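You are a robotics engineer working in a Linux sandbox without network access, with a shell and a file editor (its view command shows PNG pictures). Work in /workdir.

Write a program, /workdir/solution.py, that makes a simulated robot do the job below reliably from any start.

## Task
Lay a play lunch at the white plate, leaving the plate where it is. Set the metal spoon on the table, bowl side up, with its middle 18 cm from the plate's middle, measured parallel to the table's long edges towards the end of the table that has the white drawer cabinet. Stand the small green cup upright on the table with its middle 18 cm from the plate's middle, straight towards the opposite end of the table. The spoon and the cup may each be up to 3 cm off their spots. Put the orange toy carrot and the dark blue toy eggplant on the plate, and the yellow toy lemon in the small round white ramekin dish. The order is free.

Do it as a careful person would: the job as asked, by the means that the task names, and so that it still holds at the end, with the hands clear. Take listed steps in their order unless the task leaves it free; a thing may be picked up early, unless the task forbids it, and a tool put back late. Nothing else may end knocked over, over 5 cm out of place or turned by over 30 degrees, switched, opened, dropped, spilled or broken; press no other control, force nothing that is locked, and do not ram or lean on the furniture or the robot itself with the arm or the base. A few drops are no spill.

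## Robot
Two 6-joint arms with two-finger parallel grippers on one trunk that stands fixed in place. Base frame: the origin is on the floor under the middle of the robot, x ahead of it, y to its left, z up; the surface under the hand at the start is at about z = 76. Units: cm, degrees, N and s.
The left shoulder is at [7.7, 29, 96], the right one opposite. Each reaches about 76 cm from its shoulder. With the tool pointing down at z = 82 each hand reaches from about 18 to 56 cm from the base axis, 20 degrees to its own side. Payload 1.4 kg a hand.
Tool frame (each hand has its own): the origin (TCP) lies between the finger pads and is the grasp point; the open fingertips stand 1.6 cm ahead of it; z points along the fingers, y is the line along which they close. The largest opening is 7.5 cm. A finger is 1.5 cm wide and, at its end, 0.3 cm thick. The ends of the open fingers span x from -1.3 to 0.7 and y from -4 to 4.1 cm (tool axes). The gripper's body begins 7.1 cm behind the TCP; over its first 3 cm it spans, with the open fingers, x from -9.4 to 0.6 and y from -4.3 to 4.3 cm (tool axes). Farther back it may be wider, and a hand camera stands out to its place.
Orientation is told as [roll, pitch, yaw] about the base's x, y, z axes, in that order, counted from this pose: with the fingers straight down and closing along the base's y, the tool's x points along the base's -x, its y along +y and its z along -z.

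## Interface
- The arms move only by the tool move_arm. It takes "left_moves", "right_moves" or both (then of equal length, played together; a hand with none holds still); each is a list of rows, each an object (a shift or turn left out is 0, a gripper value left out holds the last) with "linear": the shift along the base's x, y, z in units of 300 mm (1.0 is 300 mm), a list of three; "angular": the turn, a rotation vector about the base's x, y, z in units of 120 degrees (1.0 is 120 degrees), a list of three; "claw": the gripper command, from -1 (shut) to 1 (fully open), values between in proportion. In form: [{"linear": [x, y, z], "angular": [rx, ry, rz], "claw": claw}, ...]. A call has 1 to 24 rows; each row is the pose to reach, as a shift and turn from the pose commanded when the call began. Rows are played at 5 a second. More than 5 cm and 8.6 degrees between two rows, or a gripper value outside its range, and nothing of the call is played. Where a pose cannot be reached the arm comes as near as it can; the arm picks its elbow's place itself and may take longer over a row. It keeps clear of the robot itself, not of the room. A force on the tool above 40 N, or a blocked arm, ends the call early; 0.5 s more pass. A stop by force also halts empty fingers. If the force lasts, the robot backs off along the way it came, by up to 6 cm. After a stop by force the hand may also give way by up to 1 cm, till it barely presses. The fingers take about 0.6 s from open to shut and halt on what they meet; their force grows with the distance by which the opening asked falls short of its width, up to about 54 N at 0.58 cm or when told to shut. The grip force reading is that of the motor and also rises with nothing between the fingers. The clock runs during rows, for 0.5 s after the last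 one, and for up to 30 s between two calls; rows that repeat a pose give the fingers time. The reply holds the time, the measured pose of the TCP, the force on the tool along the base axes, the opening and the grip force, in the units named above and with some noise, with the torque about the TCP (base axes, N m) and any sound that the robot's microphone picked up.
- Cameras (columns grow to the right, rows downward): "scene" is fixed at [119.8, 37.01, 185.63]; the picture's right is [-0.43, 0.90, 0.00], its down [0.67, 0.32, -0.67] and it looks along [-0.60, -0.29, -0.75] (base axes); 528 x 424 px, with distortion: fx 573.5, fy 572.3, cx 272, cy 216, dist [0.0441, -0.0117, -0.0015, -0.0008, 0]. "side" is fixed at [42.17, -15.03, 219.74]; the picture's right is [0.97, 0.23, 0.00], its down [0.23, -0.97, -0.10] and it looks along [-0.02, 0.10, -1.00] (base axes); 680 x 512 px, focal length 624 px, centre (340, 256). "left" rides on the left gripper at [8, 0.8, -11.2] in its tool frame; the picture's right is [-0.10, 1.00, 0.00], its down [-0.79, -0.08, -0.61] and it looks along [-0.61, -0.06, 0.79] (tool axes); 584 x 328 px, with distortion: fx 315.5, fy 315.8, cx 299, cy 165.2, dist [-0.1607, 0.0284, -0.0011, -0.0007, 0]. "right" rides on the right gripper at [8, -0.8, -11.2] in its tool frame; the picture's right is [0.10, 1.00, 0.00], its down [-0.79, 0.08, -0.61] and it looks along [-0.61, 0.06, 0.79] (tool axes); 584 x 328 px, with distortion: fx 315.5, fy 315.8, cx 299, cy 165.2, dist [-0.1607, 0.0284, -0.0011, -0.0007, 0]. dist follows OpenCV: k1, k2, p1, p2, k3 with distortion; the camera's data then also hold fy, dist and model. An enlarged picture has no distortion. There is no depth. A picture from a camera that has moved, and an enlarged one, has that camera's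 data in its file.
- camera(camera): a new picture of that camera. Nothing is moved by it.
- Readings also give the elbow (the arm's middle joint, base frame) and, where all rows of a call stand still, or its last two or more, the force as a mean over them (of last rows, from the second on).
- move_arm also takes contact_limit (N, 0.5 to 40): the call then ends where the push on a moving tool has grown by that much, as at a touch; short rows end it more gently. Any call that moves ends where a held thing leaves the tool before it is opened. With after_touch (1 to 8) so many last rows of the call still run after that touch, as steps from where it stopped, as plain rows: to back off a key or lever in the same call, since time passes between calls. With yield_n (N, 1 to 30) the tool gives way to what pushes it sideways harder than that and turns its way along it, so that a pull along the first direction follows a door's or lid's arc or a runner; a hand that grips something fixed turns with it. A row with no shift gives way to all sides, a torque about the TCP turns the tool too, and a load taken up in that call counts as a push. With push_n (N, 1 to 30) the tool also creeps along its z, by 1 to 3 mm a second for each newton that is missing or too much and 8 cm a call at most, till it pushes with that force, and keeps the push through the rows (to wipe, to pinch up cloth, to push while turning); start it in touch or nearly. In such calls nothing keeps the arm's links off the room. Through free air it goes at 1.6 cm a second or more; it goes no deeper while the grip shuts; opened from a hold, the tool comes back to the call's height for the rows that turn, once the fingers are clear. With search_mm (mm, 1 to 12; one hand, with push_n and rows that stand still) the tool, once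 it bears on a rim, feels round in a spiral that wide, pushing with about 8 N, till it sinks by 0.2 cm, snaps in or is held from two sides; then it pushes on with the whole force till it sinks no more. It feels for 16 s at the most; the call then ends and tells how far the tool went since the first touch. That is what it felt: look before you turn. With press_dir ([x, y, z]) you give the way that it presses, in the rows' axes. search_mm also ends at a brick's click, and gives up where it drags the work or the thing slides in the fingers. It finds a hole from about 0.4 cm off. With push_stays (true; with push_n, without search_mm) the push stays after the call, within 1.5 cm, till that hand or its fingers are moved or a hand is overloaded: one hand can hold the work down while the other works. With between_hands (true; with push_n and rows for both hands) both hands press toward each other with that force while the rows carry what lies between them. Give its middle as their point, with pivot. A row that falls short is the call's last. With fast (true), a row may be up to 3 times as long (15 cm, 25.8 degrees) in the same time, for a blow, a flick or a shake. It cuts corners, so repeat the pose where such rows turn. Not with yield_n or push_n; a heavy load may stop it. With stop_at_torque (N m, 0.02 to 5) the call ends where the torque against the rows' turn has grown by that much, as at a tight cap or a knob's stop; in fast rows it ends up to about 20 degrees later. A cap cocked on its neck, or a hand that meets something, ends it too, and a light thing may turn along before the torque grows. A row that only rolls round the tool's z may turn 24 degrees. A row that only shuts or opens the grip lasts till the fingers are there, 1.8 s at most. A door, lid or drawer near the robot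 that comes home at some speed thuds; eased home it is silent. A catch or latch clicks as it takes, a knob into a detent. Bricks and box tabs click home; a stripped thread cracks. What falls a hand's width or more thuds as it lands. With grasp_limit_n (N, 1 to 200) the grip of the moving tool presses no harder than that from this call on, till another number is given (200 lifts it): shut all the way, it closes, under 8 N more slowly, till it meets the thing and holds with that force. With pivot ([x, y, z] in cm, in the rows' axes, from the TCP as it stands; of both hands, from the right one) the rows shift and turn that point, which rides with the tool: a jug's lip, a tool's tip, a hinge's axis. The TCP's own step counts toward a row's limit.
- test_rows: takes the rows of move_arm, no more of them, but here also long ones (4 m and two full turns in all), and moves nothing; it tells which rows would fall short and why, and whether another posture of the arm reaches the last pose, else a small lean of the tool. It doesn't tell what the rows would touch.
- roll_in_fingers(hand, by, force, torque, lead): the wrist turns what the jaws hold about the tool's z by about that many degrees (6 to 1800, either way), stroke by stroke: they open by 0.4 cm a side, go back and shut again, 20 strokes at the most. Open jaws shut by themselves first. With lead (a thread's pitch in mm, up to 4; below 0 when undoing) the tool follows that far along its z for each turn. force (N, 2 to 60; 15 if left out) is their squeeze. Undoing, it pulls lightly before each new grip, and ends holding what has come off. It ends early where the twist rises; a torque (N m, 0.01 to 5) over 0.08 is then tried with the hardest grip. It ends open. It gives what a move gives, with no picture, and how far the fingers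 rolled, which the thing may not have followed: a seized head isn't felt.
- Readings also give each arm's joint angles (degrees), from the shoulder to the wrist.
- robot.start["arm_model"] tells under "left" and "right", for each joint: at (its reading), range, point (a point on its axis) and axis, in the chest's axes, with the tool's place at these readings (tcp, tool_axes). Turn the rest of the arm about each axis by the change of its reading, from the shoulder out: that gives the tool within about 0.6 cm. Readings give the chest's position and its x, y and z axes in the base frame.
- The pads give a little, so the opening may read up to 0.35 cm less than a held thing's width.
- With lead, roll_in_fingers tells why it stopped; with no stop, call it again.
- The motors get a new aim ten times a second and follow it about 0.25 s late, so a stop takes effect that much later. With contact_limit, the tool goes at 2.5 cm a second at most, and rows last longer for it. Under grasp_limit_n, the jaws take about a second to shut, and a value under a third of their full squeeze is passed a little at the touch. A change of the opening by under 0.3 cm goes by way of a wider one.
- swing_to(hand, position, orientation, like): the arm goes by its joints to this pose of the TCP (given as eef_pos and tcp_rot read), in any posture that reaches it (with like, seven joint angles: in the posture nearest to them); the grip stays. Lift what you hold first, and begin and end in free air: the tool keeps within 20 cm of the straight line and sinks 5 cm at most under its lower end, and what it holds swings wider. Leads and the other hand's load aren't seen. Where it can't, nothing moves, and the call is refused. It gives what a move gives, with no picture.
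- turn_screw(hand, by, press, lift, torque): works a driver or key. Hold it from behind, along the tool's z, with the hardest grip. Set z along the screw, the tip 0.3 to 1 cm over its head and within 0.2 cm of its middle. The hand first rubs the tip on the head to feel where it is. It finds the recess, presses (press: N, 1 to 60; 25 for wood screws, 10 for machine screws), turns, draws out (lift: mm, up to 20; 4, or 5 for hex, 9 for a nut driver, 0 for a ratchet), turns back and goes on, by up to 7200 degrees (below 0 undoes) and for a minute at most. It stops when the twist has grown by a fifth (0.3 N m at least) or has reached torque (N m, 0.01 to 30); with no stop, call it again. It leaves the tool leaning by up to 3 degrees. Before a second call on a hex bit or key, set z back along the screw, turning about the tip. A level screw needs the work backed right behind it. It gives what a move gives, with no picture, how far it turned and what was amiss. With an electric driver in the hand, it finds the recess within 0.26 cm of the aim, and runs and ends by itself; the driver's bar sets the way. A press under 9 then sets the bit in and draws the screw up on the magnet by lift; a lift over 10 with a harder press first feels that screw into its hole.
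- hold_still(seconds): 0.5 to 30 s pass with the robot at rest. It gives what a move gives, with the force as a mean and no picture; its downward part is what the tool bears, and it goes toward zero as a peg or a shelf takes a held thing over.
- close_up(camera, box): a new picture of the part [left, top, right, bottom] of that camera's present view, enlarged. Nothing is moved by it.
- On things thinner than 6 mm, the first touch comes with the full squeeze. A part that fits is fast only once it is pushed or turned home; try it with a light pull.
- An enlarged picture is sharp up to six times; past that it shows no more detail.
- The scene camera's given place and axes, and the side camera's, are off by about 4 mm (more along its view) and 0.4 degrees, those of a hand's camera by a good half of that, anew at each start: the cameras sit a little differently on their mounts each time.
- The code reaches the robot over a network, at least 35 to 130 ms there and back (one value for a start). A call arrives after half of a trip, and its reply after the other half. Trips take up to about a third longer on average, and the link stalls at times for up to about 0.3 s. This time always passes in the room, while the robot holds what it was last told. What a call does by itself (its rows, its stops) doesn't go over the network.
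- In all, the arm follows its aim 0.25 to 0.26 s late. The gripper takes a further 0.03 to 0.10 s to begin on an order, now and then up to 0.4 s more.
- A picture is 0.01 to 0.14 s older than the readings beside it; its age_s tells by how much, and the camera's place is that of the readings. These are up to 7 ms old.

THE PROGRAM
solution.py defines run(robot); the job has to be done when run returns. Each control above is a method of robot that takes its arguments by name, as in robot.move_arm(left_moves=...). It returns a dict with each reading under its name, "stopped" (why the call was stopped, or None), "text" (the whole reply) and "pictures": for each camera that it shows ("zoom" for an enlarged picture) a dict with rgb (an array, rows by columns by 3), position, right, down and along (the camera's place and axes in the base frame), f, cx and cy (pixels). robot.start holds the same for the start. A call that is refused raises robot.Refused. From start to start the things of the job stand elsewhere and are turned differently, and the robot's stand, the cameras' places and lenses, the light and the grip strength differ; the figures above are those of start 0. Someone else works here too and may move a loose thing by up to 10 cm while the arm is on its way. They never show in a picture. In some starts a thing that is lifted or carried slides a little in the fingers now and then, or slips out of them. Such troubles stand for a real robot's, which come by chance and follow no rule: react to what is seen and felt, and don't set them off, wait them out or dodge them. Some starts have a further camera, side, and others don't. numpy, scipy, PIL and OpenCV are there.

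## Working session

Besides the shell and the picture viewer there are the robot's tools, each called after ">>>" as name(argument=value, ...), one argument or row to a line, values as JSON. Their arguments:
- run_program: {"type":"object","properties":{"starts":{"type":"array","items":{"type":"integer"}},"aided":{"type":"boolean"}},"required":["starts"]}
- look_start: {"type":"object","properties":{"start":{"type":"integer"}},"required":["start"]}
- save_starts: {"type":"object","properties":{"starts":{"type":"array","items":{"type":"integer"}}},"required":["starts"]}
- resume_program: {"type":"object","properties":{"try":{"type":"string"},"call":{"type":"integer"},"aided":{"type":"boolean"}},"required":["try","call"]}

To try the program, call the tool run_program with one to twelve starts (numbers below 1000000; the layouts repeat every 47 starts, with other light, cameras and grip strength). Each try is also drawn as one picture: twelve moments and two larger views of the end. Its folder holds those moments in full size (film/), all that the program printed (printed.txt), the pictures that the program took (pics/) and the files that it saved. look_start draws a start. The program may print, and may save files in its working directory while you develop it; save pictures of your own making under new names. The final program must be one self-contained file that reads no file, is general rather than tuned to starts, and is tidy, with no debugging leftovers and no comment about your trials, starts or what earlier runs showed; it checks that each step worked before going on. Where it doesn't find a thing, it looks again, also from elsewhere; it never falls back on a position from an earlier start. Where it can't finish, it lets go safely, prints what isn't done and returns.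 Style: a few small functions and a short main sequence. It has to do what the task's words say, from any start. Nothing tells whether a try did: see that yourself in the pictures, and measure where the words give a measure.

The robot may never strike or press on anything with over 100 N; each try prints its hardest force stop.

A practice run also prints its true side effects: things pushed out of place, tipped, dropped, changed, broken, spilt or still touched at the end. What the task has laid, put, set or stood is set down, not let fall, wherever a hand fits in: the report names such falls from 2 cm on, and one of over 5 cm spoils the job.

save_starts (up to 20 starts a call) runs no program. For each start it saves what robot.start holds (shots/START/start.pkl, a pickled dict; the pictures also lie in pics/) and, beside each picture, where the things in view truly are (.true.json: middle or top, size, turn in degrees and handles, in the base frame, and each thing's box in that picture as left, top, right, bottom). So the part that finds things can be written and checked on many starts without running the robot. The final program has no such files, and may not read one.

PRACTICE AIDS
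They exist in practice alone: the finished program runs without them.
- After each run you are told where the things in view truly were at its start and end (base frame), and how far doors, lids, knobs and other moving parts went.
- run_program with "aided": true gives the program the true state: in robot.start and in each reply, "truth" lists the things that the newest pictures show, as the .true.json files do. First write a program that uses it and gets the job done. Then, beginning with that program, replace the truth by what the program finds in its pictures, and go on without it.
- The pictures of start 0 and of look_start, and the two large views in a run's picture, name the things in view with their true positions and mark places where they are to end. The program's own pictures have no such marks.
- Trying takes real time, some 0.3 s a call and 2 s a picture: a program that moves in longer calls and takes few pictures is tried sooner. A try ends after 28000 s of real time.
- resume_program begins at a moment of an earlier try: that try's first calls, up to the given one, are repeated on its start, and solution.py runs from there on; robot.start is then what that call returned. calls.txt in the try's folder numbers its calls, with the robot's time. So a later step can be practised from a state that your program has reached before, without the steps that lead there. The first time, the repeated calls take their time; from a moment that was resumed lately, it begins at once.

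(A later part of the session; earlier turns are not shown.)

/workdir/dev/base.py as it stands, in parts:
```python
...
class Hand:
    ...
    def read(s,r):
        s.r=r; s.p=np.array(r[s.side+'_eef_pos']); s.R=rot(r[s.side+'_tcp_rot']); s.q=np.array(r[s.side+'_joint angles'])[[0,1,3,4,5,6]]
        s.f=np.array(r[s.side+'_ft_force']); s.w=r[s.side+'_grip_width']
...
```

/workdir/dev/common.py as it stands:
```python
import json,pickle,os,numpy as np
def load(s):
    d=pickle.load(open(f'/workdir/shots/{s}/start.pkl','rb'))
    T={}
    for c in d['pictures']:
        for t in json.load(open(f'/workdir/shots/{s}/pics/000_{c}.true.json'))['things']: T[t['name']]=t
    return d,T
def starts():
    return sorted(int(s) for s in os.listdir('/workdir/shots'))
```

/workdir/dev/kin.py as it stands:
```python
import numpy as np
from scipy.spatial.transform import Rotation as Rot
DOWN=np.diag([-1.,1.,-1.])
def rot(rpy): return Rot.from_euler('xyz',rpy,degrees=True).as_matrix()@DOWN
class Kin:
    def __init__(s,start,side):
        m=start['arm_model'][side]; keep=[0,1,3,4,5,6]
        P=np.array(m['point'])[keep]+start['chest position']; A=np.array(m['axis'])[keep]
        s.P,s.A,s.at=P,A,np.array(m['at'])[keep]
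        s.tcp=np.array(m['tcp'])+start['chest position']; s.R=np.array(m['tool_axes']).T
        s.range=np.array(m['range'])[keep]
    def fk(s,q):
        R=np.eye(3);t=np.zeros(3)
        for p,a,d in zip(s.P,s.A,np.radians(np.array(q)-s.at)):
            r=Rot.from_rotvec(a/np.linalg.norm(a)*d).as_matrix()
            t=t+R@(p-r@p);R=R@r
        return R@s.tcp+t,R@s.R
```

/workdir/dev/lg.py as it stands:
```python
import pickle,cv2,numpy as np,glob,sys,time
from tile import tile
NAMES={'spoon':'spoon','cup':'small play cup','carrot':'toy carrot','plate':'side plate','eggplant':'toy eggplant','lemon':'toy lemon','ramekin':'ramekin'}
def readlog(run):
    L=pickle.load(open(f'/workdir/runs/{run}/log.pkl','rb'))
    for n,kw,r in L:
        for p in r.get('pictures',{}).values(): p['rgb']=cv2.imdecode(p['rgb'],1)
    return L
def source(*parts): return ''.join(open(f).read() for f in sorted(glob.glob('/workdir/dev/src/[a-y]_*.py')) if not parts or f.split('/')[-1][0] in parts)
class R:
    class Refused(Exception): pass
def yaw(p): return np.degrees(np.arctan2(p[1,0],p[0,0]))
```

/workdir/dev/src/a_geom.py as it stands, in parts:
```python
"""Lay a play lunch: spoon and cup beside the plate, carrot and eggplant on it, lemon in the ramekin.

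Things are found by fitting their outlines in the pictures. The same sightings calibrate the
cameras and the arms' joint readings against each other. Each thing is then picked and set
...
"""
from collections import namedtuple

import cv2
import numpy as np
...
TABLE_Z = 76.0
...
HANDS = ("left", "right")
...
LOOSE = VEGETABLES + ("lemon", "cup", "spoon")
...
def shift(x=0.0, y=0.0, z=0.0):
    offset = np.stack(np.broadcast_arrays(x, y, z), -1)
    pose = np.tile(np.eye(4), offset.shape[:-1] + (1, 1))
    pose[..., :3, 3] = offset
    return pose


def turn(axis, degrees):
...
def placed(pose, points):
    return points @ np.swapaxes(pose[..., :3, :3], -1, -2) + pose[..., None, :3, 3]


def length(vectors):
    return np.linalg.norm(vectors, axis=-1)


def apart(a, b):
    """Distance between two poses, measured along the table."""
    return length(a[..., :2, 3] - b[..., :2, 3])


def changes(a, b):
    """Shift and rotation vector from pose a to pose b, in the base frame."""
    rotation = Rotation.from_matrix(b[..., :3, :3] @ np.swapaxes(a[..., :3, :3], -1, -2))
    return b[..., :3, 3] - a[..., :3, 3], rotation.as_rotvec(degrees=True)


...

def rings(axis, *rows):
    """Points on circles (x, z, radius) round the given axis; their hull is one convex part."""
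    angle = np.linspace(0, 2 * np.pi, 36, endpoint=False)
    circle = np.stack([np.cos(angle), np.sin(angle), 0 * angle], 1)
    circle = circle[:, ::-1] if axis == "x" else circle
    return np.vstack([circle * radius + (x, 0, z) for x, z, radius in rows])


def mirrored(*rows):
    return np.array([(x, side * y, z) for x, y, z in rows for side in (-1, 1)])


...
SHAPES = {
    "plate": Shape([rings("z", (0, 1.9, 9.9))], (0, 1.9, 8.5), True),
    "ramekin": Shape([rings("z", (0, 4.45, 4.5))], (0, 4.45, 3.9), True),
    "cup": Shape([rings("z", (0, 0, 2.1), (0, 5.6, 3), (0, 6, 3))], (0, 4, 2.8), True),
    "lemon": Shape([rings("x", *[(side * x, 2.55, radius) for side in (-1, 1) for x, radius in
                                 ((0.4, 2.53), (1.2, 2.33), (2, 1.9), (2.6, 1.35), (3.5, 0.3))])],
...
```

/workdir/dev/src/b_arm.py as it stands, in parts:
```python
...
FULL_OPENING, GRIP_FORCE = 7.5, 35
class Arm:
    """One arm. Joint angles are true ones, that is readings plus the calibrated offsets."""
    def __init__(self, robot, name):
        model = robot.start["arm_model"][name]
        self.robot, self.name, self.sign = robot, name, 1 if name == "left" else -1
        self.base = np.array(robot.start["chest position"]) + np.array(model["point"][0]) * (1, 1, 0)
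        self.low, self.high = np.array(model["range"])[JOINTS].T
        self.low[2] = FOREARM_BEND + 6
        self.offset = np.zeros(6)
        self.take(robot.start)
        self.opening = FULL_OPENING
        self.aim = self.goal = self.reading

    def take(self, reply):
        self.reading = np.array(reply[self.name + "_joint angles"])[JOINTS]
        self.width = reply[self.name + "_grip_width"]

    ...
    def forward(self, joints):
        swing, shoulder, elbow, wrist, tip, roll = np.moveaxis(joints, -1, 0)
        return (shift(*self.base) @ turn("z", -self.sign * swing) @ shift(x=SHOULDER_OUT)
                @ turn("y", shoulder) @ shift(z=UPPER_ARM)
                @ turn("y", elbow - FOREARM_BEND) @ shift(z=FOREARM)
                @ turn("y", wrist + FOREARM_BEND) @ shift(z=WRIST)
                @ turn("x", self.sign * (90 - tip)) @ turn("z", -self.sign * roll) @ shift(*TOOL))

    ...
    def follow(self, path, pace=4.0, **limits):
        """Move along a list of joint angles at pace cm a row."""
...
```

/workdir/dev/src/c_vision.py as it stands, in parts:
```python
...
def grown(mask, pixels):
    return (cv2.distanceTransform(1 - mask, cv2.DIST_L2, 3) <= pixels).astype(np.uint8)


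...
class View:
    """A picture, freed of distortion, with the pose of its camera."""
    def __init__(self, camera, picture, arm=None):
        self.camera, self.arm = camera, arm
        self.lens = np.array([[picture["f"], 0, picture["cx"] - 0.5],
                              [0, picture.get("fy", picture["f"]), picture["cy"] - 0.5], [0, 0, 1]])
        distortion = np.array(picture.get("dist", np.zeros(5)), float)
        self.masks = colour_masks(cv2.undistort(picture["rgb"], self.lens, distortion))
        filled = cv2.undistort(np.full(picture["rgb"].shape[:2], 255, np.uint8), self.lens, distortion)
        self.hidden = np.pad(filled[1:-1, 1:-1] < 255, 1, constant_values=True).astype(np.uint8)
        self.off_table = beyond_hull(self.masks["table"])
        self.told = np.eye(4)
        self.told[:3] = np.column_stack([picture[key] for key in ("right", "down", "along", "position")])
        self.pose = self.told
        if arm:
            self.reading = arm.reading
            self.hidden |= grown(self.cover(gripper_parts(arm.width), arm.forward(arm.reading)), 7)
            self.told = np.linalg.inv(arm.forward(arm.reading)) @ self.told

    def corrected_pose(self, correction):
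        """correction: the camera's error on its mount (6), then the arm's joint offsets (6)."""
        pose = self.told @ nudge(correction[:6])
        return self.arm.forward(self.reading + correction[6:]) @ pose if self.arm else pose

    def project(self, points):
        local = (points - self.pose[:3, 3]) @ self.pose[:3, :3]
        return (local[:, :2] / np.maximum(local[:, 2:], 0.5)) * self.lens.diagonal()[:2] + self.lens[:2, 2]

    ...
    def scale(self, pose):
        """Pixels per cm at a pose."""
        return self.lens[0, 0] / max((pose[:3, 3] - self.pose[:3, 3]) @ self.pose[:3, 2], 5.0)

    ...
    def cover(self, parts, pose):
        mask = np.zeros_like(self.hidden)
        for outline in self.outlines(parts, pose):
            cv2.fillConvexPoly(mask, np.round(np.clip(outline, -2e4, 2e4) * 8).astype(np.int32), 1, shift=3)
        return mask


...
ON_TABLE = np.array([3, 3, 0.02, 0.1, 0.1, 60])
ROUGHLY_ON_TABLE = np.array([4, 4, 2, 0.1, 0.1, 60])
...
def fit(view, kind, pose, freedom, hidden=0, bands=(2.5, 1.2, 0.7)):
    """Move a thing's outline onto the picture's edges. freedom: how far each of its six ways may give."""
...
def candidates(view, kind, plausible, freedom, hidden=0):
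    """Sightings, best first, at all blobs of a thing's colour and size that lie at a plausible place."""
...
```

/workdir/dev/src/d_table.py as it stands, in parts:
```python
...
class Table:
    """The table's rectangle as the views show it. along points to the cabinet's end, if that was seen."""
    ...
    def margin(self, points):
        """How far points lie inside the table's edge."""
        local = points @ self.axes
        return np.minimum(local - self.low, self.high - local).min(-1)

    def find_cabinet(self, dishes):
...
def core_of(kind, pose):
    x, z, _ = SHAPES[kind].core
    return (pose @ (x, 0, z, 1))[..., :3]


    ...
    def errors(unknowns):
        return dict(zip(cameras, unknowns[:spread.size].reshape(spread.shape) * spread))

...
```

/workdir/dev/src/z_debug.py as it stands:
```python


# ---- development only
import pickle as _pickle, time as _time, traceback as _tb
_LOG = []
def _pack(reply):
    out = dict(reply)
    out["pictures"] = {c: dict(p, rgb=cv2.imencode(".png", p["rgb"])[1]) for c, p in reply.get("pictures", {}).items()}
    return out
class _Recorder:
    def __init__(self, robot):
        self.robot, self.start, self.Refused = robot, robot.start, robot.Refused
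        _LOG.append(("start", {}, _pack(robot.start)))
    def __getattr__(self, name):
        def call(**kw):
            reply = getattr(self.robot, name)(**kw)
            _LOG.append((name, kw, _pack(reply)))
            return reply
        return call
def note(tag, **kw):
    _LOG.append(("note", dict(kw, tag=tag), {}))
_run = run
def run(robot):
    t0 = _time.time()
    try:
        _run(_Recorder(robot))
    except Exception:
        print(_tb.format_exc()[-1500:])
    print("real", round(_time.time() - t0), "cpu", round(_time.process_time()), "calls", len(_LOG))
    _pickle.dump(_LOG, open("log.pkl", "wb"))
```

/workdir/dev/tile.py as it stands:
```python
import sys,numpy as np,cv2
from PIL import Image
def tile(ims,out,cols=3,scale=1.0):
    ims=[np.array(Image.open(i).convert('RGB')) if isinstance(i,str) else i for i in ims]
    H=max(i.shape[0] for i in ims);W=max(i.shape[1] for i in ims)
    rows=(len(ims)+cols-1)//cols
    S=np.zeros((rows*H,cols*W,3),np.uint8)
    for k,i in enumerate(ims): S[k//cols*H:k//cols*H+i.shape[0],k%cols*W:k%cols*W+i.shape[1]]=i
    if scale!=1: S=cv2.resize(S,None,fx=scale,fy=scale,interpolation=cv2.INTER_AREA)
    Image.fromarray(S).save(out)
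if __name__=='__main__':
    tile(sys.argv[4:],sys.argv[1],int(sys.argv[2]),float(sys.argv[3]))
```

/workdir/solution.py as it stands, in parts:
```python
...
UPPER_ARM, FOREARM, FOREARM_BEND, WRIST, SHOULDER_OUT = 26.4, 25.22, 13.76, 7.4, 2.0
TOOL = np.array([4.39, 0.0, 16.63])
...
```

```bash
cd /workdir/dev; cat > src/e_scene.py <<'E'


# ---------------------------------------------------------------- looking

# Postures of a hand: radius, height, tilt and twist, as in Arm.posture.
SURVEY = ((26, 100, -5, 0), (44, 93, 10, 60), (30, 102, 20, -25), (44, 93, 10, -60), (27, 102, 10, 30))
LOOKOUT, PARKED = (28, 114, 35), (25, 101, 10)
BEAM = mirrored(*[(x, 41.5, z) for x in (-7, 15.5) for z in (79, 86.5)])
LEAST_SUPPORT = {"plate": 0.6, "ramekin": 0.6, "spoon": 0.6, "carrot": 0.4, "eggplant": 0.4, "lemon": 0.35, "cup": 0.4}
PLATE_PROFILE = ((0, 5.5, 9.6, 10), (0.9, 0.9, 2, 2))
RAMEKIN_PROFILE = ((0, 3, 3.8, 3.95, 4.5), (1.1, 1.1, 1.8, 4.6, 4.6))


class Scene:
    """The robot's arms and cameras, and where the things were last seen."""

    def __init__(self, robot):
        self.robot = robot
        self.arms = {name: Arm(robot, name) for name in HANDS}
        self.fixed = [camera for camera in ("scene", "side") if camera in robot.start["pictures"]]
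        self.errors = {camera: np.zeros(12) for camera in (*self.fixed, *HANDS)}
        self.things, self.table = {}, None

    def view(self, camera, box=None):
        if box is None:
            picture = self.robot.camera(camera=camera)["pictures"][camera]
        else:
            picture = self.robot.close_up(camera=camera, box=box)["pictures"]["zoom"]
        return self.corrected(View(camera, picture, self.arms.get(camera)))

    def corrected(self, view):
        view.pose = view.corrected_pose(self.errors[view.camera])
        return view

    def close_up(self, view, kind, pose):
        size = np.array(view.hidden.shape[::-1])
        half = view.scale(pose) * (14 if kind in ("plate", "spoon") else 9) * size / size[1]
        middle = np.clip(view.project(pose[None, :3, 3])[0], half, size - half)
        return self.view(view.camera, np.r_[middle - half, middle + half].tolist())

    def in_the_way(self, view, kind):
        """The part of a view whose colours could be taken for this thing."""
        hidden = view.off_table * (kind not in ("carrot", "lemon", "cup"))
        if not view.arm:
            hidden = hidden | view.cover([BEAM], np.eye(4))
        for other in {"ramekin": ("plate",), "spoon": DISHES + LOOSE[:-1]}.get(kind, ()):
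            if other in self.things:
                hidden = hidden | grown(view.cover(solid(other), self.things[other]), 2)
        return hidden

    def level(self, points):
        """Height of the table, or of the plate or ramekin on it, under these points."""
        heights = [np.interp(length(points[..., :2] - self.things[dish][:2, 3]), *profile, right=0)
                   for dish, profile in zip(DISHES, (PLATE_PROFILE, RAMEKIN_PROFILE)) if dish in self.things]
        return TABLE_Z + np.max(heights + [0 * points[..., 0]], 0)

    def search(self, view, kind, near=None, within=np.inf, freedom=ON_TABLE):
        """What looks like a thing in a view; likelier first, given the pose near which it is expected."""
        def plausible(pose):
            reach = min(length(pose[:2, 3] - arm.base[:2]) for arm in self.arms.values())
            return reach < 88 and self.table.margin(pose[:3, 3]) > -4 and away(pose) < within

        def away(pose):
            return 0 if near is None else apart(pose, near)

        found = candidates(view, kind, plausible, freedom, self.in_the_way(view, kind))
        return sorted(found, key=lambda sighting: min(away(sighting.pose) / 40, 0.6) - sighting.support)

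    def refine(self, view, kind, pose, bands=(1.2, 0.7)):
        """Fit a thing again, lying on whatever is under it."""
        level = TABLE_Z if kind in DISHES else min(self.level(core_of(kind, pose)), TABLE_Z + 1.3)
        return fit(view, kind, shift(z=level - pose[2, 3]) @ pose, ON_TABLE, self.in_the_way(view, kind), bands)

    def find(self, kind, view):
        """A thing's best sighting and its view. A fixed camera checks each guess in a close-up."""
        results = []
        for guess in self.search(view, kind, self.things.get(kind))[:3]:
            close = view if view.arm else self.close_up(view, kind, guess.pose)
            for sighting in self.search(close, kind, guess.pose, 12)[:1]:
                results.append((close, self.refine(close, kind, sighting.pose)))
                if kind in self.things and convincing(kind, results[-1][1]) or results[-1][1].support > 0.8:
                    return results[-1]
        return max((result for result in results if convincing(kind, result[1])),
                   key=lambda result: result[1].support, default=None)

    def look(self, camera, kinds):
        """Update the things that a camera finds; gives their (view, kind, sighting)."""
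        view, found = self.view(camera), []
        for kind in kinds:
            if result := self.find(kind, view):
                self.things[kind] = result[1].pose
                found.append((result[0], kind, result[1]))
        return found

    def best_view(self, arm, style):
        """The posture of this style from which the hand's camera sees the most things."""
        postures = np.array([arm.posture(swing, *style) for swing in range(-60, 61, 10)])
        tools, marks = arm.forward(postures), np.array([pose[:3, 3] for pose in self.things.values()])
        x, y, z = np.moveaxis(placed(np.linalg.inv(tools @ arm.camera), marks), -1, 0)
        inside = np.min([0.9 * z - abs(x), 0.5 * z - abs(y), abs(x) - 0.7 * y - 0.05 * z], 0) / abs(z)
        safe = (style[0] <= 30) | (self.table.margin(tools[:, :3, 3]) > 0)
        return postures[np.argmax(np.clip(inside, 0, 0.15).sum(1) + safe)] if safe.any() else arm.joints

    def calibrate(self, fixed_sightings, hand_views):
        """First from a wide search in the hands' views, then from fits where the things now should be."""
        marks = [kind for kind in self.things if kind != "spoon"]
        for wide in (True, False, False):
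            sightings = [(view, kind, sighting) for view, kind, sighting in fixed_sightings if kind in marks]
            for view, kind in product(hand_views, marks):
                pose = self.things[kind]
                if wide:
                    found = self.search(view, kind, pose, 12, ROUGHLY_ON_TABLE)[:1]
                else:
                    found = [fit(view, kind, pose, ROUGHLY_ON_TABLE, self.in_the_way(view, kind))]
                sightings += [(view, kind, s) for s in found if s.support > 0.7 and s.visible > 0.55]
            self.errors.update(calibration(sightings))
            for view in hand_views:
                self.corrected(view)
            fixed_sightings = [(self.corrected(view), kind, self.refine(view, kind, sighting.pose, (2.5, 1.2, 0.7)))
                               for view, kind, sighting in fixed_sightings]
            self.things.update({kind: sighting.pose for _, kind, sighting in fixed_sightings[::-1]})
        for name, arm in self.arms.items():
            arm.offset = self.errors[name][6:]


def convincing(kind, sighting):
    return sighting.support > LEAST_SUPPORT[kind] and sighting.visible > 0.35


def solid(kind):
    """A thing's parts; the dishes, of which only the rims are fitted, get their sides."""
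    return [np.vstack([part, part * (0.9, 0.9, 0)]) for part in SHAPES[kind].parts] if kind in DISHES else SHAPES[kind].parts
E
python3 - <<'E'
p='/workdir/dev/src/a_geom.py';s=open(p).read()
s=s.replace("from collections import namedtuple\n","from collections import namedtuple\nfrom itertools import product\n")
s=s.replace('''def rings(axis''','''def camera_pose(picture):
    return np.vstack([np.column_stack([picture[key] for key in ("right", "down", "along", "position")]), (0, 0, 0, 1)])


def rings(axis''')
open(p,'w').write(s)
p='/workdir/dev/src/c_vision.py';s=open(p).read()
s=s.replace('''        self.told = np.eye(4)
        self.told[:3] = np.column_stack([picture[key] for key in ("right", "down", "along", "position")])
        self.pose = self.told
''','''        self.pose = self.told = camera_pose(picture)
''')
open(p,'w').write(s)
p='/workdir/dev/src/b_arm.py';s=open(p).read()
s=s.replace('''        self.opening = FULL_OPENING
''','''        self.camera = np.linalg.inv(self.pose) @ camera_pose(robot.start["pictures"][name])
        self.opening = FULL_OPENING
''')
open(p,'w').write(s)
E
cat > exp5.py <<'E'

def survey(scene):
    for arm in scene.arms.values():
        arm.opening = 0.4
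        arm.follow([arm.posture(-50, *PARKED)])
    views = [scene.view(camera) for camera in scene.fixed]
    scene.table = Table(views)
    sightings = [s for camera in scene.fixed[:1] for s in scene.look(camera, DISHES + LOOSE)]
    note('things0', things=dict(scene.things), sup={k:(s.support,s.visible) for _,k,s in sightings})
    hand_views = []
    for arm in scene.arms.values():
        for posture in [scene.best_view(arm, style) for style in SURVEY] + [arm.posture(swing, *LOOKOUT) for swing in (25, -45)]:
            arm.follow([posture])
            hand_views.append(scene.view(arm.name))
        arm.follow([arm.posture(-50, *PARKED)])
    scene.calibrate(sightings, hand_views)
    scene.table = Table([scene.corrected(v) for v in views] + hand_views)
    scene.table.find_cabinet([scene.things[d] for d in DISHES if d in scene.things])
    note('things1', things=dict(scene.things), errors=dict(scene.errors), along=scene.table.along, low=scene.table.low, high=scene.table.high)
    print({k:round(s.support,2) for _,k,s in sightings}, scene.table.along)

def run(robot):
    survey(Scene(robot))
E
cat src/[a-e]_*.py exp5.py src/z_debug.py > ../solution.py
cat > fake.py <<'E'
# offline: serves the logged pictures of an earlier try; close-ups are the logged ones nearest to the box, else enlarged crops
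from lg import *
class Fake:
    class Refused(Exception): pass
    def __init__(s,run):
        s.L=readlog(run);s.start=s.L[0][2];s.full={};s.zooms=[]
        s.truth={t['name']:t for t in s.start.get('truth',[])}
        for n,kw,r in s.L:
            if n=='move_arm' and s.zooms: break
            if n=='camera': s.full[kw['camera']]=r['pictures'][kw['camera']]
            if n=='close_up': s.zooms.append((kw,r))
    def camera(s,camera): return {'pictures':{camera:s.full[camera]}}
    def close_up(s,camera,box):
        mid=lambda b:np.array([b[0]+b[2],b[1]+b[3]])/2
        for kw,r in s.zooms:
            if kw['camera']==camera and np.abs(np.array(kw['box'])-box).max()<16: return r
        p=dict(s.full[camera]);K=np.array([[p['f'],0,p['cx']-.5],[0,p.get('fy',p['f']),p['cy']-.5],[0,0,1]]);H,W=p['rgb'].shape[:2]
        z=W/(box[2]-box[0]);K2=np.array([[p['f']*z,0,(p['cx']-box[0])*z-.5],[0,p['f']*z,(p['cy']-box[1])*z-.5],[0,0,1]])
        p['rgb']=cv2.undistort(p['rgb'],K,np.array(p.pop('dist',np.zeros(5)),float),None,K2);p.pop('fy',0);p.update(f=K2[0,0],cx=K2[0,2]+.5,cy=K2[1,2]+.5)
        return {'pictures':{'zoom':p}}
    def hand_views(s,scene):
        out=[]
        for n,kw,r in s.L:
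            if n=='move_arm':
                for a in scene.arms.values(): a.take(r)
            if n=='camera' and kw['camera'] in scene.arms: out.append((kw['camera'],r['pictures'][kw['camera']],scene.arms[kw['camera']].reading,scene.arms[kw['camera']].width))
            if kw.get('tag')=='things1': break
        return out
E
cat > tc.py <<'E'
from fake import *
exec(source(*'abcde'))
np.set_printoptions(precision=1,suppress=True,linewidth=200,floatmode='fixed')
_cal=calibration
def calibration(s):
    global NS; NS=s; return _cal(s)
for run in sys.argv[1:]:
    f=Fake(run);sc=Scene(f);t0=time.time();T=f.truth
    views=[sc.view('scene')];sc.table=Table(views)
    S=sc.look('scene',DISHES+LOOSE)
    err=lambda:' '.join(f"{k[:3]} {p[:2,3]-T[NAMES[k]]['centre'][:2]}" for k,p in sc.things.items())
    print(run,' '.join(f'{k[:3]} {s.support:.2f}' for _,k,s in S),'t',round(time.time()-t0))
    H=[]
    for c,p,q,w in f.hand_views(sc):
        a=sc.arms[c];a.reading,a.width=q,w;H.append(View(c,p,a))
    sc.calibrate(S,H);print('  ',err())
    t=Table([sc.corrected(v) for v in views]+H);t.find_cabinet([sc.things[d] for d in DISHES if d in sc.things])
    print('   L',sc.errors['left'][6:],'R',sc.errors['right'][6:],'n',[sum(v.camera==c for v,_,_ in NS) for c in HANDS],'along',None if t.along is None else np.degrees(np.arctan2(t.along[1],t.along[0])),T['work table']['yaw'],t.high-t.low,'t',round(time.time()-t0))
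E
python3 tc.py 007_start{0,6,3,11} > o0.txt 2>&1 & python3 tc.py 007_start{20,10,12,27} >o1.txt 2>&1; wait; cat o0.txt o1.txt
```

```text
007_start0 pla 1.00 ram 1.00 car 0.94 egg 1.00 lem 1.00 cup 0.88 spo 0.98 t 4
   pla [-1.5 -0.3] ram [-1.6 -0.7] car [-2.0 -0.3] egg [-1.8 -0.1] lem [-1.8 -0.7] cup [-1.7 -0.2] spo [-1.8 -0.5]
   L [0.0 0.2 0.6 4.2 0.5 0.6] R [ 0.0  0.1  0.4  2.9  1.7 -1.8] n [10, 5] along -90.0 -90.0 [111.0 150.0] t 23
007_start6 pla 1.00 ram 1.00 car 0.88 egg 1.00 lem 1.00 cup 0.83 spo 0.98 t 6
   pla [ 0.2 -0.1] ram [ 0.1 -0.0] car [0.2 0.0] egg [0.3 0.1] lem [0.3 0.3] cup [ 0.5 -0.0] spo [0.4 0.0]
   L [-0.4  0.2  0.2  0.2 -1.1  3.2] R [ 0.1  0.0  0.0 -2.0 -2.3  2.5] n [11, 8] along -90.0 -90.0 [108.0 147.0] t 26
007_start3 pla 1.00 ram 1.00 car 0.88 egg 1.00 lem 1.00 cup 0.93 spo 0.96 t 4
   pla [0.1 0.4] ram [0.5 0.3] car [0.5 0.0] egg [0.3 0.1] lem [0.8 0.2] cup [0.5 0.1] spo [0.7 0.0]
   L [-0.0  0.1  0.0  0.1  1.5  0.1] R [ 0.1  0.1 -0.4 -2.9 -0.8 -1.5] n [5, 8] along 133.0 -45.0 [131.5 159.6] t 17
007_start11 pla 1.00 ram 1.00 car 0.88 egg 1.00 lem 1.00 cup 0.87 spo 1.00 t 5
   pla [-1.4 -0.7] ram [-2.2 -0.6] car [-1.3 -0.5] egg [-1.2 -0.7] lem [-2.0 -0.5] cup [-1.3 -0.9] spo [-1.5 -0.7]
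   L [-0.2  0.3  0.7  1.6 -1.6  1.5] R [-0.0  0.1  0.9  3.4  1.2  2.4] n [9, 5] along -135.0 -135.0 [157.0 113.1] t 21
007_start20 pla 1.00 ram 1.00 car 0.90 egg 1.00 lem 0.92 cup 0.98 spo 1.00 t 5
   pla [-0.8  0.3] ram [-0.8  0.1] car [-0.9  0.3] egg [-0.8  0.1] lem [-0.8  0.1] cup [-1.0  0.1] spo [-0.7  0.1]
   L [ 0.1  0.3  0.8  1.7  0.5 -3.9] R [ 0.3 -0.0 -0.2  1.9  1.0  0.1] n [10, 9] along -90.0 -90.0 [109.0 152.0] t 28
007_start10 pla 1.00 ram 1.00 car 0.88 egg 0.92 lem 0.98 cup 0.92 spo 0.81 t 6
   pla [-0.7 -0.2] ram [-0.8 -0.3] car [-0.7 -0.3] egg [-0.6 -0.3] lem [-0.7 -0.2] cup [-0.6 -0.2] spo [ 56.7 -42.2]
   L [-0.1 -0.1 -0.3  2.7 -2.6  2.0] R [ 0.1  0.0 -0.1  1.1  1.1 -1.7] n [8, 5] along -90.0 -90.0 [111.0 150.0] t 21
007_start12 pla 1.00 ram 1.00 car 0.90 egg 1.00 lem 0.79 cup 1.00 spo 0.95 t 3
   pla [-0.5  0.2] ram [-0.6  0.3] car [-0.5  0.4] egg [-0.6  0.4] lem [-0.4  0.1] cup [-0.5  0.1] spo [-0.3  0.0]
   L [-0.2  0.1 -0.2  1.7 -0.5 -4.5] R [ 0.0  0.1  0.2 -0.4  0.1  1.6] n [16, 10] along -90.0 -90.0 [110.0 153.0] t 23
007_start27 pla 1.00 ram 1.00 car 0.92 egg 1.00 lem 0.85 cup 0.59 spo 1.00 t 5
   pla [-0.8 -0.2] ram [-0.9 -0.2] car [-1.0 -0.2] egg [-0.9 -0.2] lem [-1.0 -0.2] cup [-0.8 -0.3] spo [-0.7 -0.1]
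   L [-0.1  0.1  0.1  0.4 -2.7 -0.9] R [-0.1  0.0 -0.1  2.4 -2.1 -0.0] n [10, 10] along -90.0 -90.0 [106.8 148.0] t 22
```

```bash
cd /workdir/dev; cat >> tc.py <<'E'
    if len(sys.argv)==2:
      REF={'007_start0':dict(left=[0.29,-0.02,1.2,4.03,1.0,1.16],right=[0.03,0.28,0.46,2.11,1.76,-0.86])}[run]
      print({c:e.round(2) for c,e in sc.errors.items()})
      for v,k,s in NS:
        if not v.arm: continue
        m=(core_of(k,s.pose)-v.pose[:3,3])@v.pose[:3,:3]
        tp=sc.things[k].copy();est=(core_of(k,tp)-v.pose[:3,3])@v.pose[:3,:3];tp[:2,3]=T[NAMES[k]]['centre'][:2]
        P=v.corrected_pose(np.r_[np.zeros(6),REF[v.camera]]);d=(core_of(k,tp)-P[:3,3])@P[:3,:3]
        print(v.camera[0],H.index(v),k[:3],f'{s.support:.2f} {s.visible:.2f} d {length(d):.0f} ref ratio {length(m)/length(d):.3f}',(m/length(m)*length(d)-d)[:2],f'est ratio {length(m)/length(est):.3f}',(m/length(m)*length(est)-est)[:2])
E
python3 tc.py 007_start0
```

```text
007_start0 pla 1.00 ram 1.00 car 0.94 egg 1.00 lem 1.00 cup 0.88 spo 0.98 t 3
   pla [-1.5 -0.3] ram [-1.6 -0.7] car [-2.0 -0.3] egg [-1.8 -0.1] lem [-1.8 -0.7] cup [-1.7 -0.2] spo [-1.8 -0.5]
   L [0.0 0.2 0.6 4.2 0.5 0.6] R [ 0.0  0.1  0.4  2.9  1.7 -1.8] n [10, 5] along -90.0 -90.0 [111.0 150.0] t 16
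{'scene': array([ 0.2, -0.2,  0.2,  0.4,  0.5, -0.4, -0.0,  0.0,  0.0, -0.0, -0.0,  0.0]), 'side': array([0.0, 0.0, 0.0, 0.0, 0.0, 0.0, 0.0, 0.0, 0.0, 0.0, 0.0, 0.0]), 'left': array([ 0.1,  0.1,  0.0, -0.0,  0.1, -0.0,  0.0,  0.2,  0.6,  4.2,  0.5,  0.6]), 'right': array([-0.1, -0.0, -0.0, -0.0, -0.1, -0.0,  0.0,  0.1,  0.4,  2.9,  1.7, -1.8])}
l 0 car 0.91 0.95 d 37 ref ratio 0.997 [-0.6 -2.4] est ratio 1.002 [-0.0 -0.4]
l 0 egg 1.00 0.70 d 36 ref ratio 0.963 [-0.5 -2.2] est ratio 0.968 [-0.2 -0.3]
l 0 cup 1.00 0.61 d 37 ref ratio 0.935 [-0.1 -2.0] est ratio 0.954 [-0.0 -0.1]
l 1 car 0.90 1.00 d 30 ref ratio 1.046 [-1.6  0.6] est ratio 1.001 [-0.1 -0.1]
l 2 ram 1.00 0.61 d 51 ref ratio 0.949 [-1.0 -1.0] est ratio 0.962 [-0.0  0.2]
l 2 car 0.88 0.91 d 34 ref ratio 0.970 [ 0.4 -1.8] est ratio 0.994 [0.0 0.0]
l 3 car 0.83 0.60 d 38 ref ratio 0.977 [-2.0 -0.5] est ratio 0.998 [-0.3  0.1]
l 4 pla 1.00 0.79 d 47 ref ratio 0.966 [-1.1 -0.9] est ratio 0.989 [-0.2  0.2]
l 4 car 0.81 0.67 d 36 ref ratio 0.992 [-1.7 -1.2] est ratio 1.007 [-0.1  0.2]
l 5 ram 1.00 1.00 d 82 ref ratio 1.007 [-0.9 -0.6] est ratio 1.006 [0.2 0.2]
r 7 lem 1.00 0.69 d 39 ref ratio 0.946 [-0.1 -1.5] est ratio 0.953 [0.4 0.1]
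r 9 car 0.85 0.78 d 27 ref ratio 0.961 [ 0.4 -1.1] est ratio 0.976 [0.2 0.2]
r 11 pla 1.00 1.00 d 55 ref ratio 0.975 [ 0.6 -0.4] est ratio 0.988 [ 0.0 -0.1]
r 11 car 0.97 0.62 d 48 ref ratio 0.989 [ 1.1 -0.4] est ratio 0.995 [-0.1 -0.0]
r 11 egg 1.00 0.84 d 58 ref ratio 1.027 [0.9 0.0] est ratio 1.025 [-0.0  0.0]
```

```bash
cd /workdir/dev; cat fitm.py | head -50; cat > chk.py <<'E'
from lg import *
from common import load
exec(source('a','b','c'))
np.set_printoptions(precision=1,suppress=True,linewidth=200,floatmode='fixed')
pics,log,truth=pickle.load(open(f'reg_004_start0.pkl','rb'))
r=R();r.start=load(0)[0];A={n:Arm(r,n) for n in HANDS}
REF=dict(left=[0.29,-0.02,1.2,4.03,1.0,1.16],right=[0.03,0.28,0.46,2.11,1.76,-0.86])
for l in log[::3]:
    if l['ncc']<.55: continue
    a=A[l['side']];a.reading=l['q'];v=View(a.name,l['pic'],a)
    print(a.name,l['q'],l['x'],np.r_[changes(v.pose,v.corrected_pose(np.r_[np.zeros(6),REF[a.name]]))],v.told[:3,3])
E
python3 chk.py
```

```text
import pickle,numpy as np,sys
from scipy.spatial.transform import Rotation as Rot
from scipy.optimize import least_squares
from common import load
from kin import Kin
np.set_printoptions(precision=2,suppress=True,linewidth=160)
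for run in ['004_start0','004_start6','004_start13']:
    pics,log,truth=pickle.load(open(f'reg_{run}.pkl','rb'))
    d,T=load(int(run.split('start')[1]))
    for side in('left','right'):
        k=Kin(d,side);L=[l for l in log if l['side']==side and l['ncc']>.7]
        if len(L)<6: print(run,side,'few',len(L));continue
        Q=np.array([l['q'] for l in L]);X=np.array([l['x'] for l in L]);DP=np.array([l['dp'] for l in L])
        az=np.radians(Q[:,0])*(-1 if side=='left' else 1)
        ra=np.c_[np.cos(az),np.sin(az),0*az];la=np.c_[-np.sin(az),np.cos(az),0*az]
        A=np.c_[(DP*ra).sum(1),(DP*la).sum(1),DP[:,2],(X[:,3:]*ra).sum(1),(X[:,3:]*la).sum(1),X[:,5]]
        print(run,side,len(L),'arm frame mean',A.mean(0),'sd',A.std(0))
        def res(x,sag):
            o=[]
            for l in L:
                q=l['q'];p0,R0=k.fk(q)
                e=np.radians(q[1]);f=np.radians(q[1]+q[2]-13.76);w=np.radians(q[1]+q[2]+q[3])
                t3=np.sin(w);t2=np.sin(f)+.3*t3;t1=np.sin(e)*1.5+t2
                p,R=k.fk(q+x[:6]+sag*np.array([0,x[9]*t1,x[10]*t2,x[11]*t3,0,0]))
                o+=list(p-p0+[x[6],x[7],0]-l['dp'])+list((Rot.from_matrix(R@R0.T).as_rotvec(degrees=True)-l['x'][3:])*.4)
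            return np.r_[o,x*.02]
        for sag in (0,1):
            r=least_squares(res,np.zeros(12),args=(sag,),loss='soft_l1',f_scale=.2)
            E=r.fun[:-12].reshape(-1,6)/[1,1,1,.4,.4,.4]
            print('   ',r.x,'rms',np.sqrt((E**2).mean(0)))
left [  4.7  37.3  74.2  68.8  94.5 103.3] [ 0.3 -0.3 -0.8  1.8  4.9  0.9] [-1.2  0.0 -0.9  1.5  5.0  0.8] [  8.0   0.7 -11.1]
left [ 18.4  43.6  62.4  73.1 105.3  88.2] [ 0.1  0.0 -0.5  2.3  4.3  0.7] [-1.3  0.3 -0.6  2.5  4.3  0.8] [  8.0   0.7 -11.2]
left [43.2 33.5 82.5 56.0 89.3 -8.7] [0.4 0.6 0.5 4.2 3.1 1.1] [-1.3  0.8  0.5  4.2  3.2  1.0] [  7.9   0.8 -11.1]
left [ 25.4  29.8  80.1  55.3 103.8  43.0] [ 0.0  0.1 -0.0  2.8  4.2  0.9] [-1.4  0.4 -0.1  2.8  4.1  1.0] [  7.9   0.8 -11.1]
left [ 46.0   6.4 102.6  53.7  90.1  -0.6] [0.4 0.7 0.3 4.3 3.2 1.2] [-1.2  0.9  0.3  4.2  3.1  1.1] [  7.9   0.8 -11.1]
left [ 20.6  13.8 101.1  65.2  84.5  43.8] [0.5 0.1 0.2 2.8 4.2 0.7] [-1.1  0.2  0.2  2.9  4.6  0.8] [  7.9   0.7 -11.1]
left [45.0 32.1 74.6 63.9 95.8 57.5] [ 0.5  0.6 -0.1  4.4  3.2  1.1] [-1.0  0.7 -0.2  4.2  3.0  1.0] [  7.9   0.7 -11.2]
left [ 28.4  14.9 108.3  36.4  78.1  56.3] [ 0.5  0.2 -0.3  3.4  4.7  1.3] [-1.1  0.3 -0.2  3.1  4.5  1.1] [  7.9   0.8 -11.1]
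right [ -0.6  -2.3 122.1  41.8  91.9   5.2] [ 0.1 -0.4  0.1 -1.8  2.7  0.4] [-0.8 -0.3  0.1 -1.9  2.9  0.3] [  8.0  -0.8 -11.1]
right [46.4 38.7 70.5 46.2 89.9 -0.2] [ 0.5 -0.8 -0.1 -4.2  0.3  0.0] [-0.3 -0.8 -0.1 -3.4  0.6  0.1] [  8.0  -0.8 -11.1]
right [-21.6  -4.6 117.5  65.6  94.0  69.4] [-0.5 -0.3 -0.4 -0.1  3.1  1.1] [-0.8  0.0 -0.4 -0.6  3.4  0.9] [  8.0  -0.8 -11.1]
right [14.7 45.9 52.4 79.5 97.6 78.9] [-0.2 -0.9 -0.5 -2.6  2.6  0.7] [-0.7 -0.4 -0.6 -2.5  2.4  0.9] [  8.0  -0.8 -11.2]
right [-6.8 31.4 70.8 63.5 97.4 27.8] [-0.1 -0.3  0.0 -1.3  3.1  0.7] [-0.8 -0.3 -0.1 -1.5  3.2  0.5] [  8.0  -0.8 -11.1]
right [15.5 42.0 60.5 57.9 89.3 -2.1] [-0.1 -0.4 -0.6 -2.9  1.2  0.5] [-0.6 -0.5  0.0 -2.6  2.2  0.3] [  8.0  -0.8 -11.1]
right [40.3 29.5 76.0 75.1 93.9 96.5] [ 0.1 -1.1 -0.9 -3.7  1.2  0.9] [-0.5 -0.6 -0.8 -3.2  1.1  0.9] [  7.9  -0.7 -11.1]
```

```bash
cd /workdir/dev; cat > fm2.py <<'E'
from lg import *
from common import load
exec(source('a','b','c'))
np.set_printoptions(precision=2,suppress=True,linewidth=200,floatmode='fixed')
def fk(a,q,e):
    swing, shoulder, elbow, wrist, tip, roll = (q+e.get('q',np.zeros(6))).T
    l=e.get('len',np.zeros(4));b=e.get('base',np.zeros(3));br=e.get('brot',np.zeros(2));t=e.get('tool',np.zeros(3));ax=e.get('axes',np.zeros(3))
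    if 'sag' in e:
        t3=np.sin(np.radians(shoulder+elbow+wrist));t2=np.sin(np.radians(shoulder+elbow-13.76))+.3*t3;t1=1.5*np.sin(np.radians(shoulder))+t2
        shoulder=shoulder+e['sag'][0]*t1;elbow=elbow+e['sag'][1]*t2;wrist=wrist+e['sag'][2]*t3
    return (shift(*(a.base+b)) @ turn('x',br[0])@turn('y',br[1])@turn("z", -a.sign * swing) @ shift(x=SHOULDER_OUT+l[0])@turn('x',ax[0])
                @ turn("y", shoulder) @ shift(z=UPPER_ARM+l[1])
                @ turn("y", elbow - FOREARM_BEND) @ shift(z=FOREARM+l[2])
                @ turn("y", wrist + FOREARM_BEND) @ shift(z=WRIST+l[3])
                @ turn("x", a.sign * (90 - tip)) @ turn("z", -a.sign * roll) @ shift(*(TOOL+t))@turn('x',ax[1])@turn('y',ax[2]))
N=dict(q=6,len=4,base=3,brot=2,tool=3,sag=3,axes=3)
for s,files in((0,['reg_004_start0']),(6,['reg_004_start6']),(13,['reg_004_start13','reg_far_start13'])):
  log=[l for f in files for l in pickle.load(open(f+'.pkl','rb'))[1]]
  r=R();r.start=load(s)[0]
  for n in HANDS:
    a=Arm(r,n);L=[l for l in log if l['side']==n and l['ncc']>.7]
    if len(L)<6: continue
    Q=np.array([l['q'] for l in L]);X=np.array([l['x'] for l in L]);P0=fk(a,Q,{})@a.camera
    print(s,n,len(L))
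    for model in (['q'],['q','base'],['q','len'],['q','tool'],['q','sag'],['q','brot'],['q','base','brot'],['q','base','sag'],['q','base','tool','axes']):
        sp=lambda x:dict(zip(model,np.split(x,np.cumsum([N[m] for m in model])[:-1])))
        def res(x):
            d,w=changes(P0,fk(a,Q,sp(x))@a.camera)
            return np.r_[np.c_[d-X[:,:3],(w-X[:,3:])*.4].ravel(),x*.03]
        z=least_squares(res,np.zeros(sum(N[m] for m in model)),loss='soft_l1',f_scale=.2)
        E=z.fun[:6*len(L)].reshape(-1,6)/[1,1,1,.4,.4,.4]
        print('   rms %.2f %.2f'%(np.sqrt((E[:,:3]**2).mean()),np.sqrt((E[:,3:]**2).mean())),*[f'{k}{v}' for k,v in sp(z.x).items()])
E
python3 fm2.py
```

```text
0 left 19
   rms 0.30 0.29 q[-0.78  2.84 -3.14  5.30  0.99  0.08]
   rms 0.11 0.25 q[ 0.30 -0.39 -0.17  5.74  0.97  1.12] base[ 1.55 -0.22 -0.83]
   rms 0.27 0.28 q[-0.74  0.48  0.07  4.54  0.97  0.10] len[ 1.44 -0.33 -0.23 -0.08]
   rms 0.29 0.28 q[-0.67  2.88 -3.20  5.34  0.99  0.25] tool[-0.03  0.13  0.00]
   rms 0.29 0.31 q[-0.79  3.97 -5.55  5.24  0.97  0.07] sag[-0.63  2.47  0.13]
   rms 0.30 0.30 q[-0.77  2.09 -3.19  5.36  1.00  0.08] brot[0.41 0.66]
   rms 0.11 0.25 q[ 0.29 -0.64 -0.23  5.74  0.89  1.11] base[ 1.54 -0.20 -0.81] brot[0.24 0.22]
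   rms 0.10 0.18 q[ 0.30 -1.55  0.04  6.05  0.97  1.14] base[ 1.64 -0.28 -1.04] sag[ 0.51 -0.23  1.27]
   rms 0.10 0.25 q[ 0.42 -0.24  0.15  5.26  1.07  1.32] base[ 1.53 -0.21 -0.73] tool[-0.05  0.14 -0.13] axes[-0.16 -0.10 -0.03]
0 right 20
   rms 0.24 0.44 q[-0.33  1.61 -1.51  2.60  1.73 -1.23]
   rms 0.19 0.43 q[ 0.10  0.09 -1.13  3.86  1.75 -0.81] base[ 0.67 -0.19 -0.83]
   rms 0.23 0.43 q[-0.33  0.25 -0.56  3.07  1.71 -1.22] len[ 0.91 -0.11 -0.35  0.43]
   rms 0.19 0.44 q[-0.23  1.10 -1.01  2.65  1.72 -1.11] tool[-0.30 -0.02  0.19]
   rms 0.24 0.44 q[-0.32  1.73  0.14  2.60  1.72 -1.23] sag[-0.06 -1.67  0.31]
   rms 0.25 0.40 q[-0.32  2.38 -1.49  2.59  1.74 -1.23] brot[ 0.17 -0.77]
   rms 0.20 0.39 q[ 0.08  0.79 -1.02  3.99  1.61 -0.82] base[ 0.77 -0.19 -0.95] brot[ 0.05 -0.98]
   rms 0.18 0.41 q[ 0.16 -1.04  1.46  4.51  1.77 -0.74] base[ 0.78 -0.22 -1.16] sag[ 0.49 -2.95  0.45]
   rms 0.16 0.43 q[ 0.07 -0.11 -0.51  3.49  1.44 -0.79] base[ 0.61 -0.14 -0.78] tool[-0.31 -0.09 -0.04] axes[-0.16  0.22 -0.16]
6 left 16
   rms 0.19 0.26 q[-1.66 -0.70  0.87  0.20 -1.53  1.93]
   rms 0.12 0.22 q[-0.46  0.23  0.69 -0.60 -1.47  3.12] base[0.16 0.93 0.52]
   rms 0.18 0.26 q[-1.66 -0.33  0.70 -0.04 -1.52  1.94] len[-0.13  0.23 -0.13  0.05]
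   rms 0.18 0.26 q[-1.65 -0.53  0.64  0.24 -1.52  1.99] tool[ 0.10  0.10 -0.03]
   rms 0.19 0.25 q[-1.66 -1.39  0.78  0.13 -1.52  1.94] sag[0.39 0.10 0.61]
   rms 0.18 0.23 q[-1.77  0.26  0.93  0.11 -1.95  1.85] brot[-0.10 -1.06]
   rms 0.09 0.16 q[-0.52  0.87  0.60 -0.42 -2.14  3.10] base[0.23 0.99 0.41] brot[ 0.22 -0.99]
   rms 0.11 0.20 q[-0.44  0.07  0.48 -0.92 -1.46  3.14] base[0.19 0.93 0.62] sag[0.08 0.45 0.90]
   rms 0.10 0.20 q[-0.58  0.30  0.64 -0.66 -2.20  3.10] base[0.22 0.94 0.31] tool[ 0.05  0.09 -0.24] axes[ 0.74 -0.03  0.05]
13 left 29
   rms 0.27 0.36 q[-1.39  1.96 -2.56  2.16 -0.76 -0.47]
   rms 0.12 0.31 q[-0.57  0.22 -0.07  1.62 -0.60  0.26] base[ 1.06  0.13 -0.12]
   rms 0.20 0.34 q[-1.34  0.14  0.08  1.54 -0.74 -0.46] len[ 1.15 -0.10 -0.21  0.05]
   rms 0.24 0.34 q[-1.20  1.49 -2.71  2.84 -0.72 -0.21] tool[-0.20  0.14  0.47]
   rms 0.25 0.36 q[-1.38  3.16 -3.36  2.00 -0.75 -0.48] sag[-0.60  0.75  0.66]
   rms 0.27 0.35 q[-1.41  2.66 -2.54  2.12 -0.83 -0.48] brot[-0.27 -0.65]
   rms 0.11 0.29 q[-0.57  0.62 -0.07  1.61 -1.00  0.35] base[ 1.10  0.20 -0.12] brot[ 0.18 -0.56]
   rms 0.11 0.28 q[-0.57 -0.18 -0.10  1.30 -0.60  0.26] base[ 1.14  0.09 -0.10] sag[0.10 0.34 0.83]
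   rms 0.08 0.21 q[-0.45  0.17  0.12  1.22 -0.75  0.57] base[ 1.04  0.16 -0.21] tool[-0.02  0.18 -0.10] axes[0.32 0.02 0.47]
13 right 25
   rms 0.38 0.50 q[-0.92  2.71 -3.70  3.21 -1.51  1.44]
   rms 0.25 0.47 q[-0.40  0.23  0.47  1.70 -1.46  1.96] base[ 1.20 -0.20  0.11]
   rms 0.34 0.48 q[-0.92  0.36  0.65  1.35 -1.54  1.44] len[ 1.59 -0.20 -0.37 -0.41]
   rms 0.34 0.51 q[-1.22  2.63 -3.83  3.40 -1.56  1.08] tool[0.13 0.30 0.09]
   rms 0.37 0.48 q[-0.92  2.51  2.64  3.22 -1.53  1.44] sag[ 0.20 -6.64  2.45]
   rms 0.38 0.42 q[-0.89  4.08 -3.67  3.16 -1.39  1.45] brot[ 0.41 -1.34]
   rms 0.24 0.39 q[-0.39  1.44  0.70  1.66 -1.61  1.99] base[ 1.28 -0.21  0.04] brot[ 0.16 -1.44]
   rms 0.24 0.45 q[-0.35 -0.51  0.73  1.73 -1.43  2.01] base[ 1.30 -0.21 -0.04] sag[ 0.25 -0.20  1.13]
   rms 0.14 0.43 q[-0.46  0.04 -0.31  2.62 -1.28  1.82] base[ 1.43 -0.36 -0.30] tool[ 0.40  0.27 -0.02] axes[-0.00 -0.30  0.13]
```

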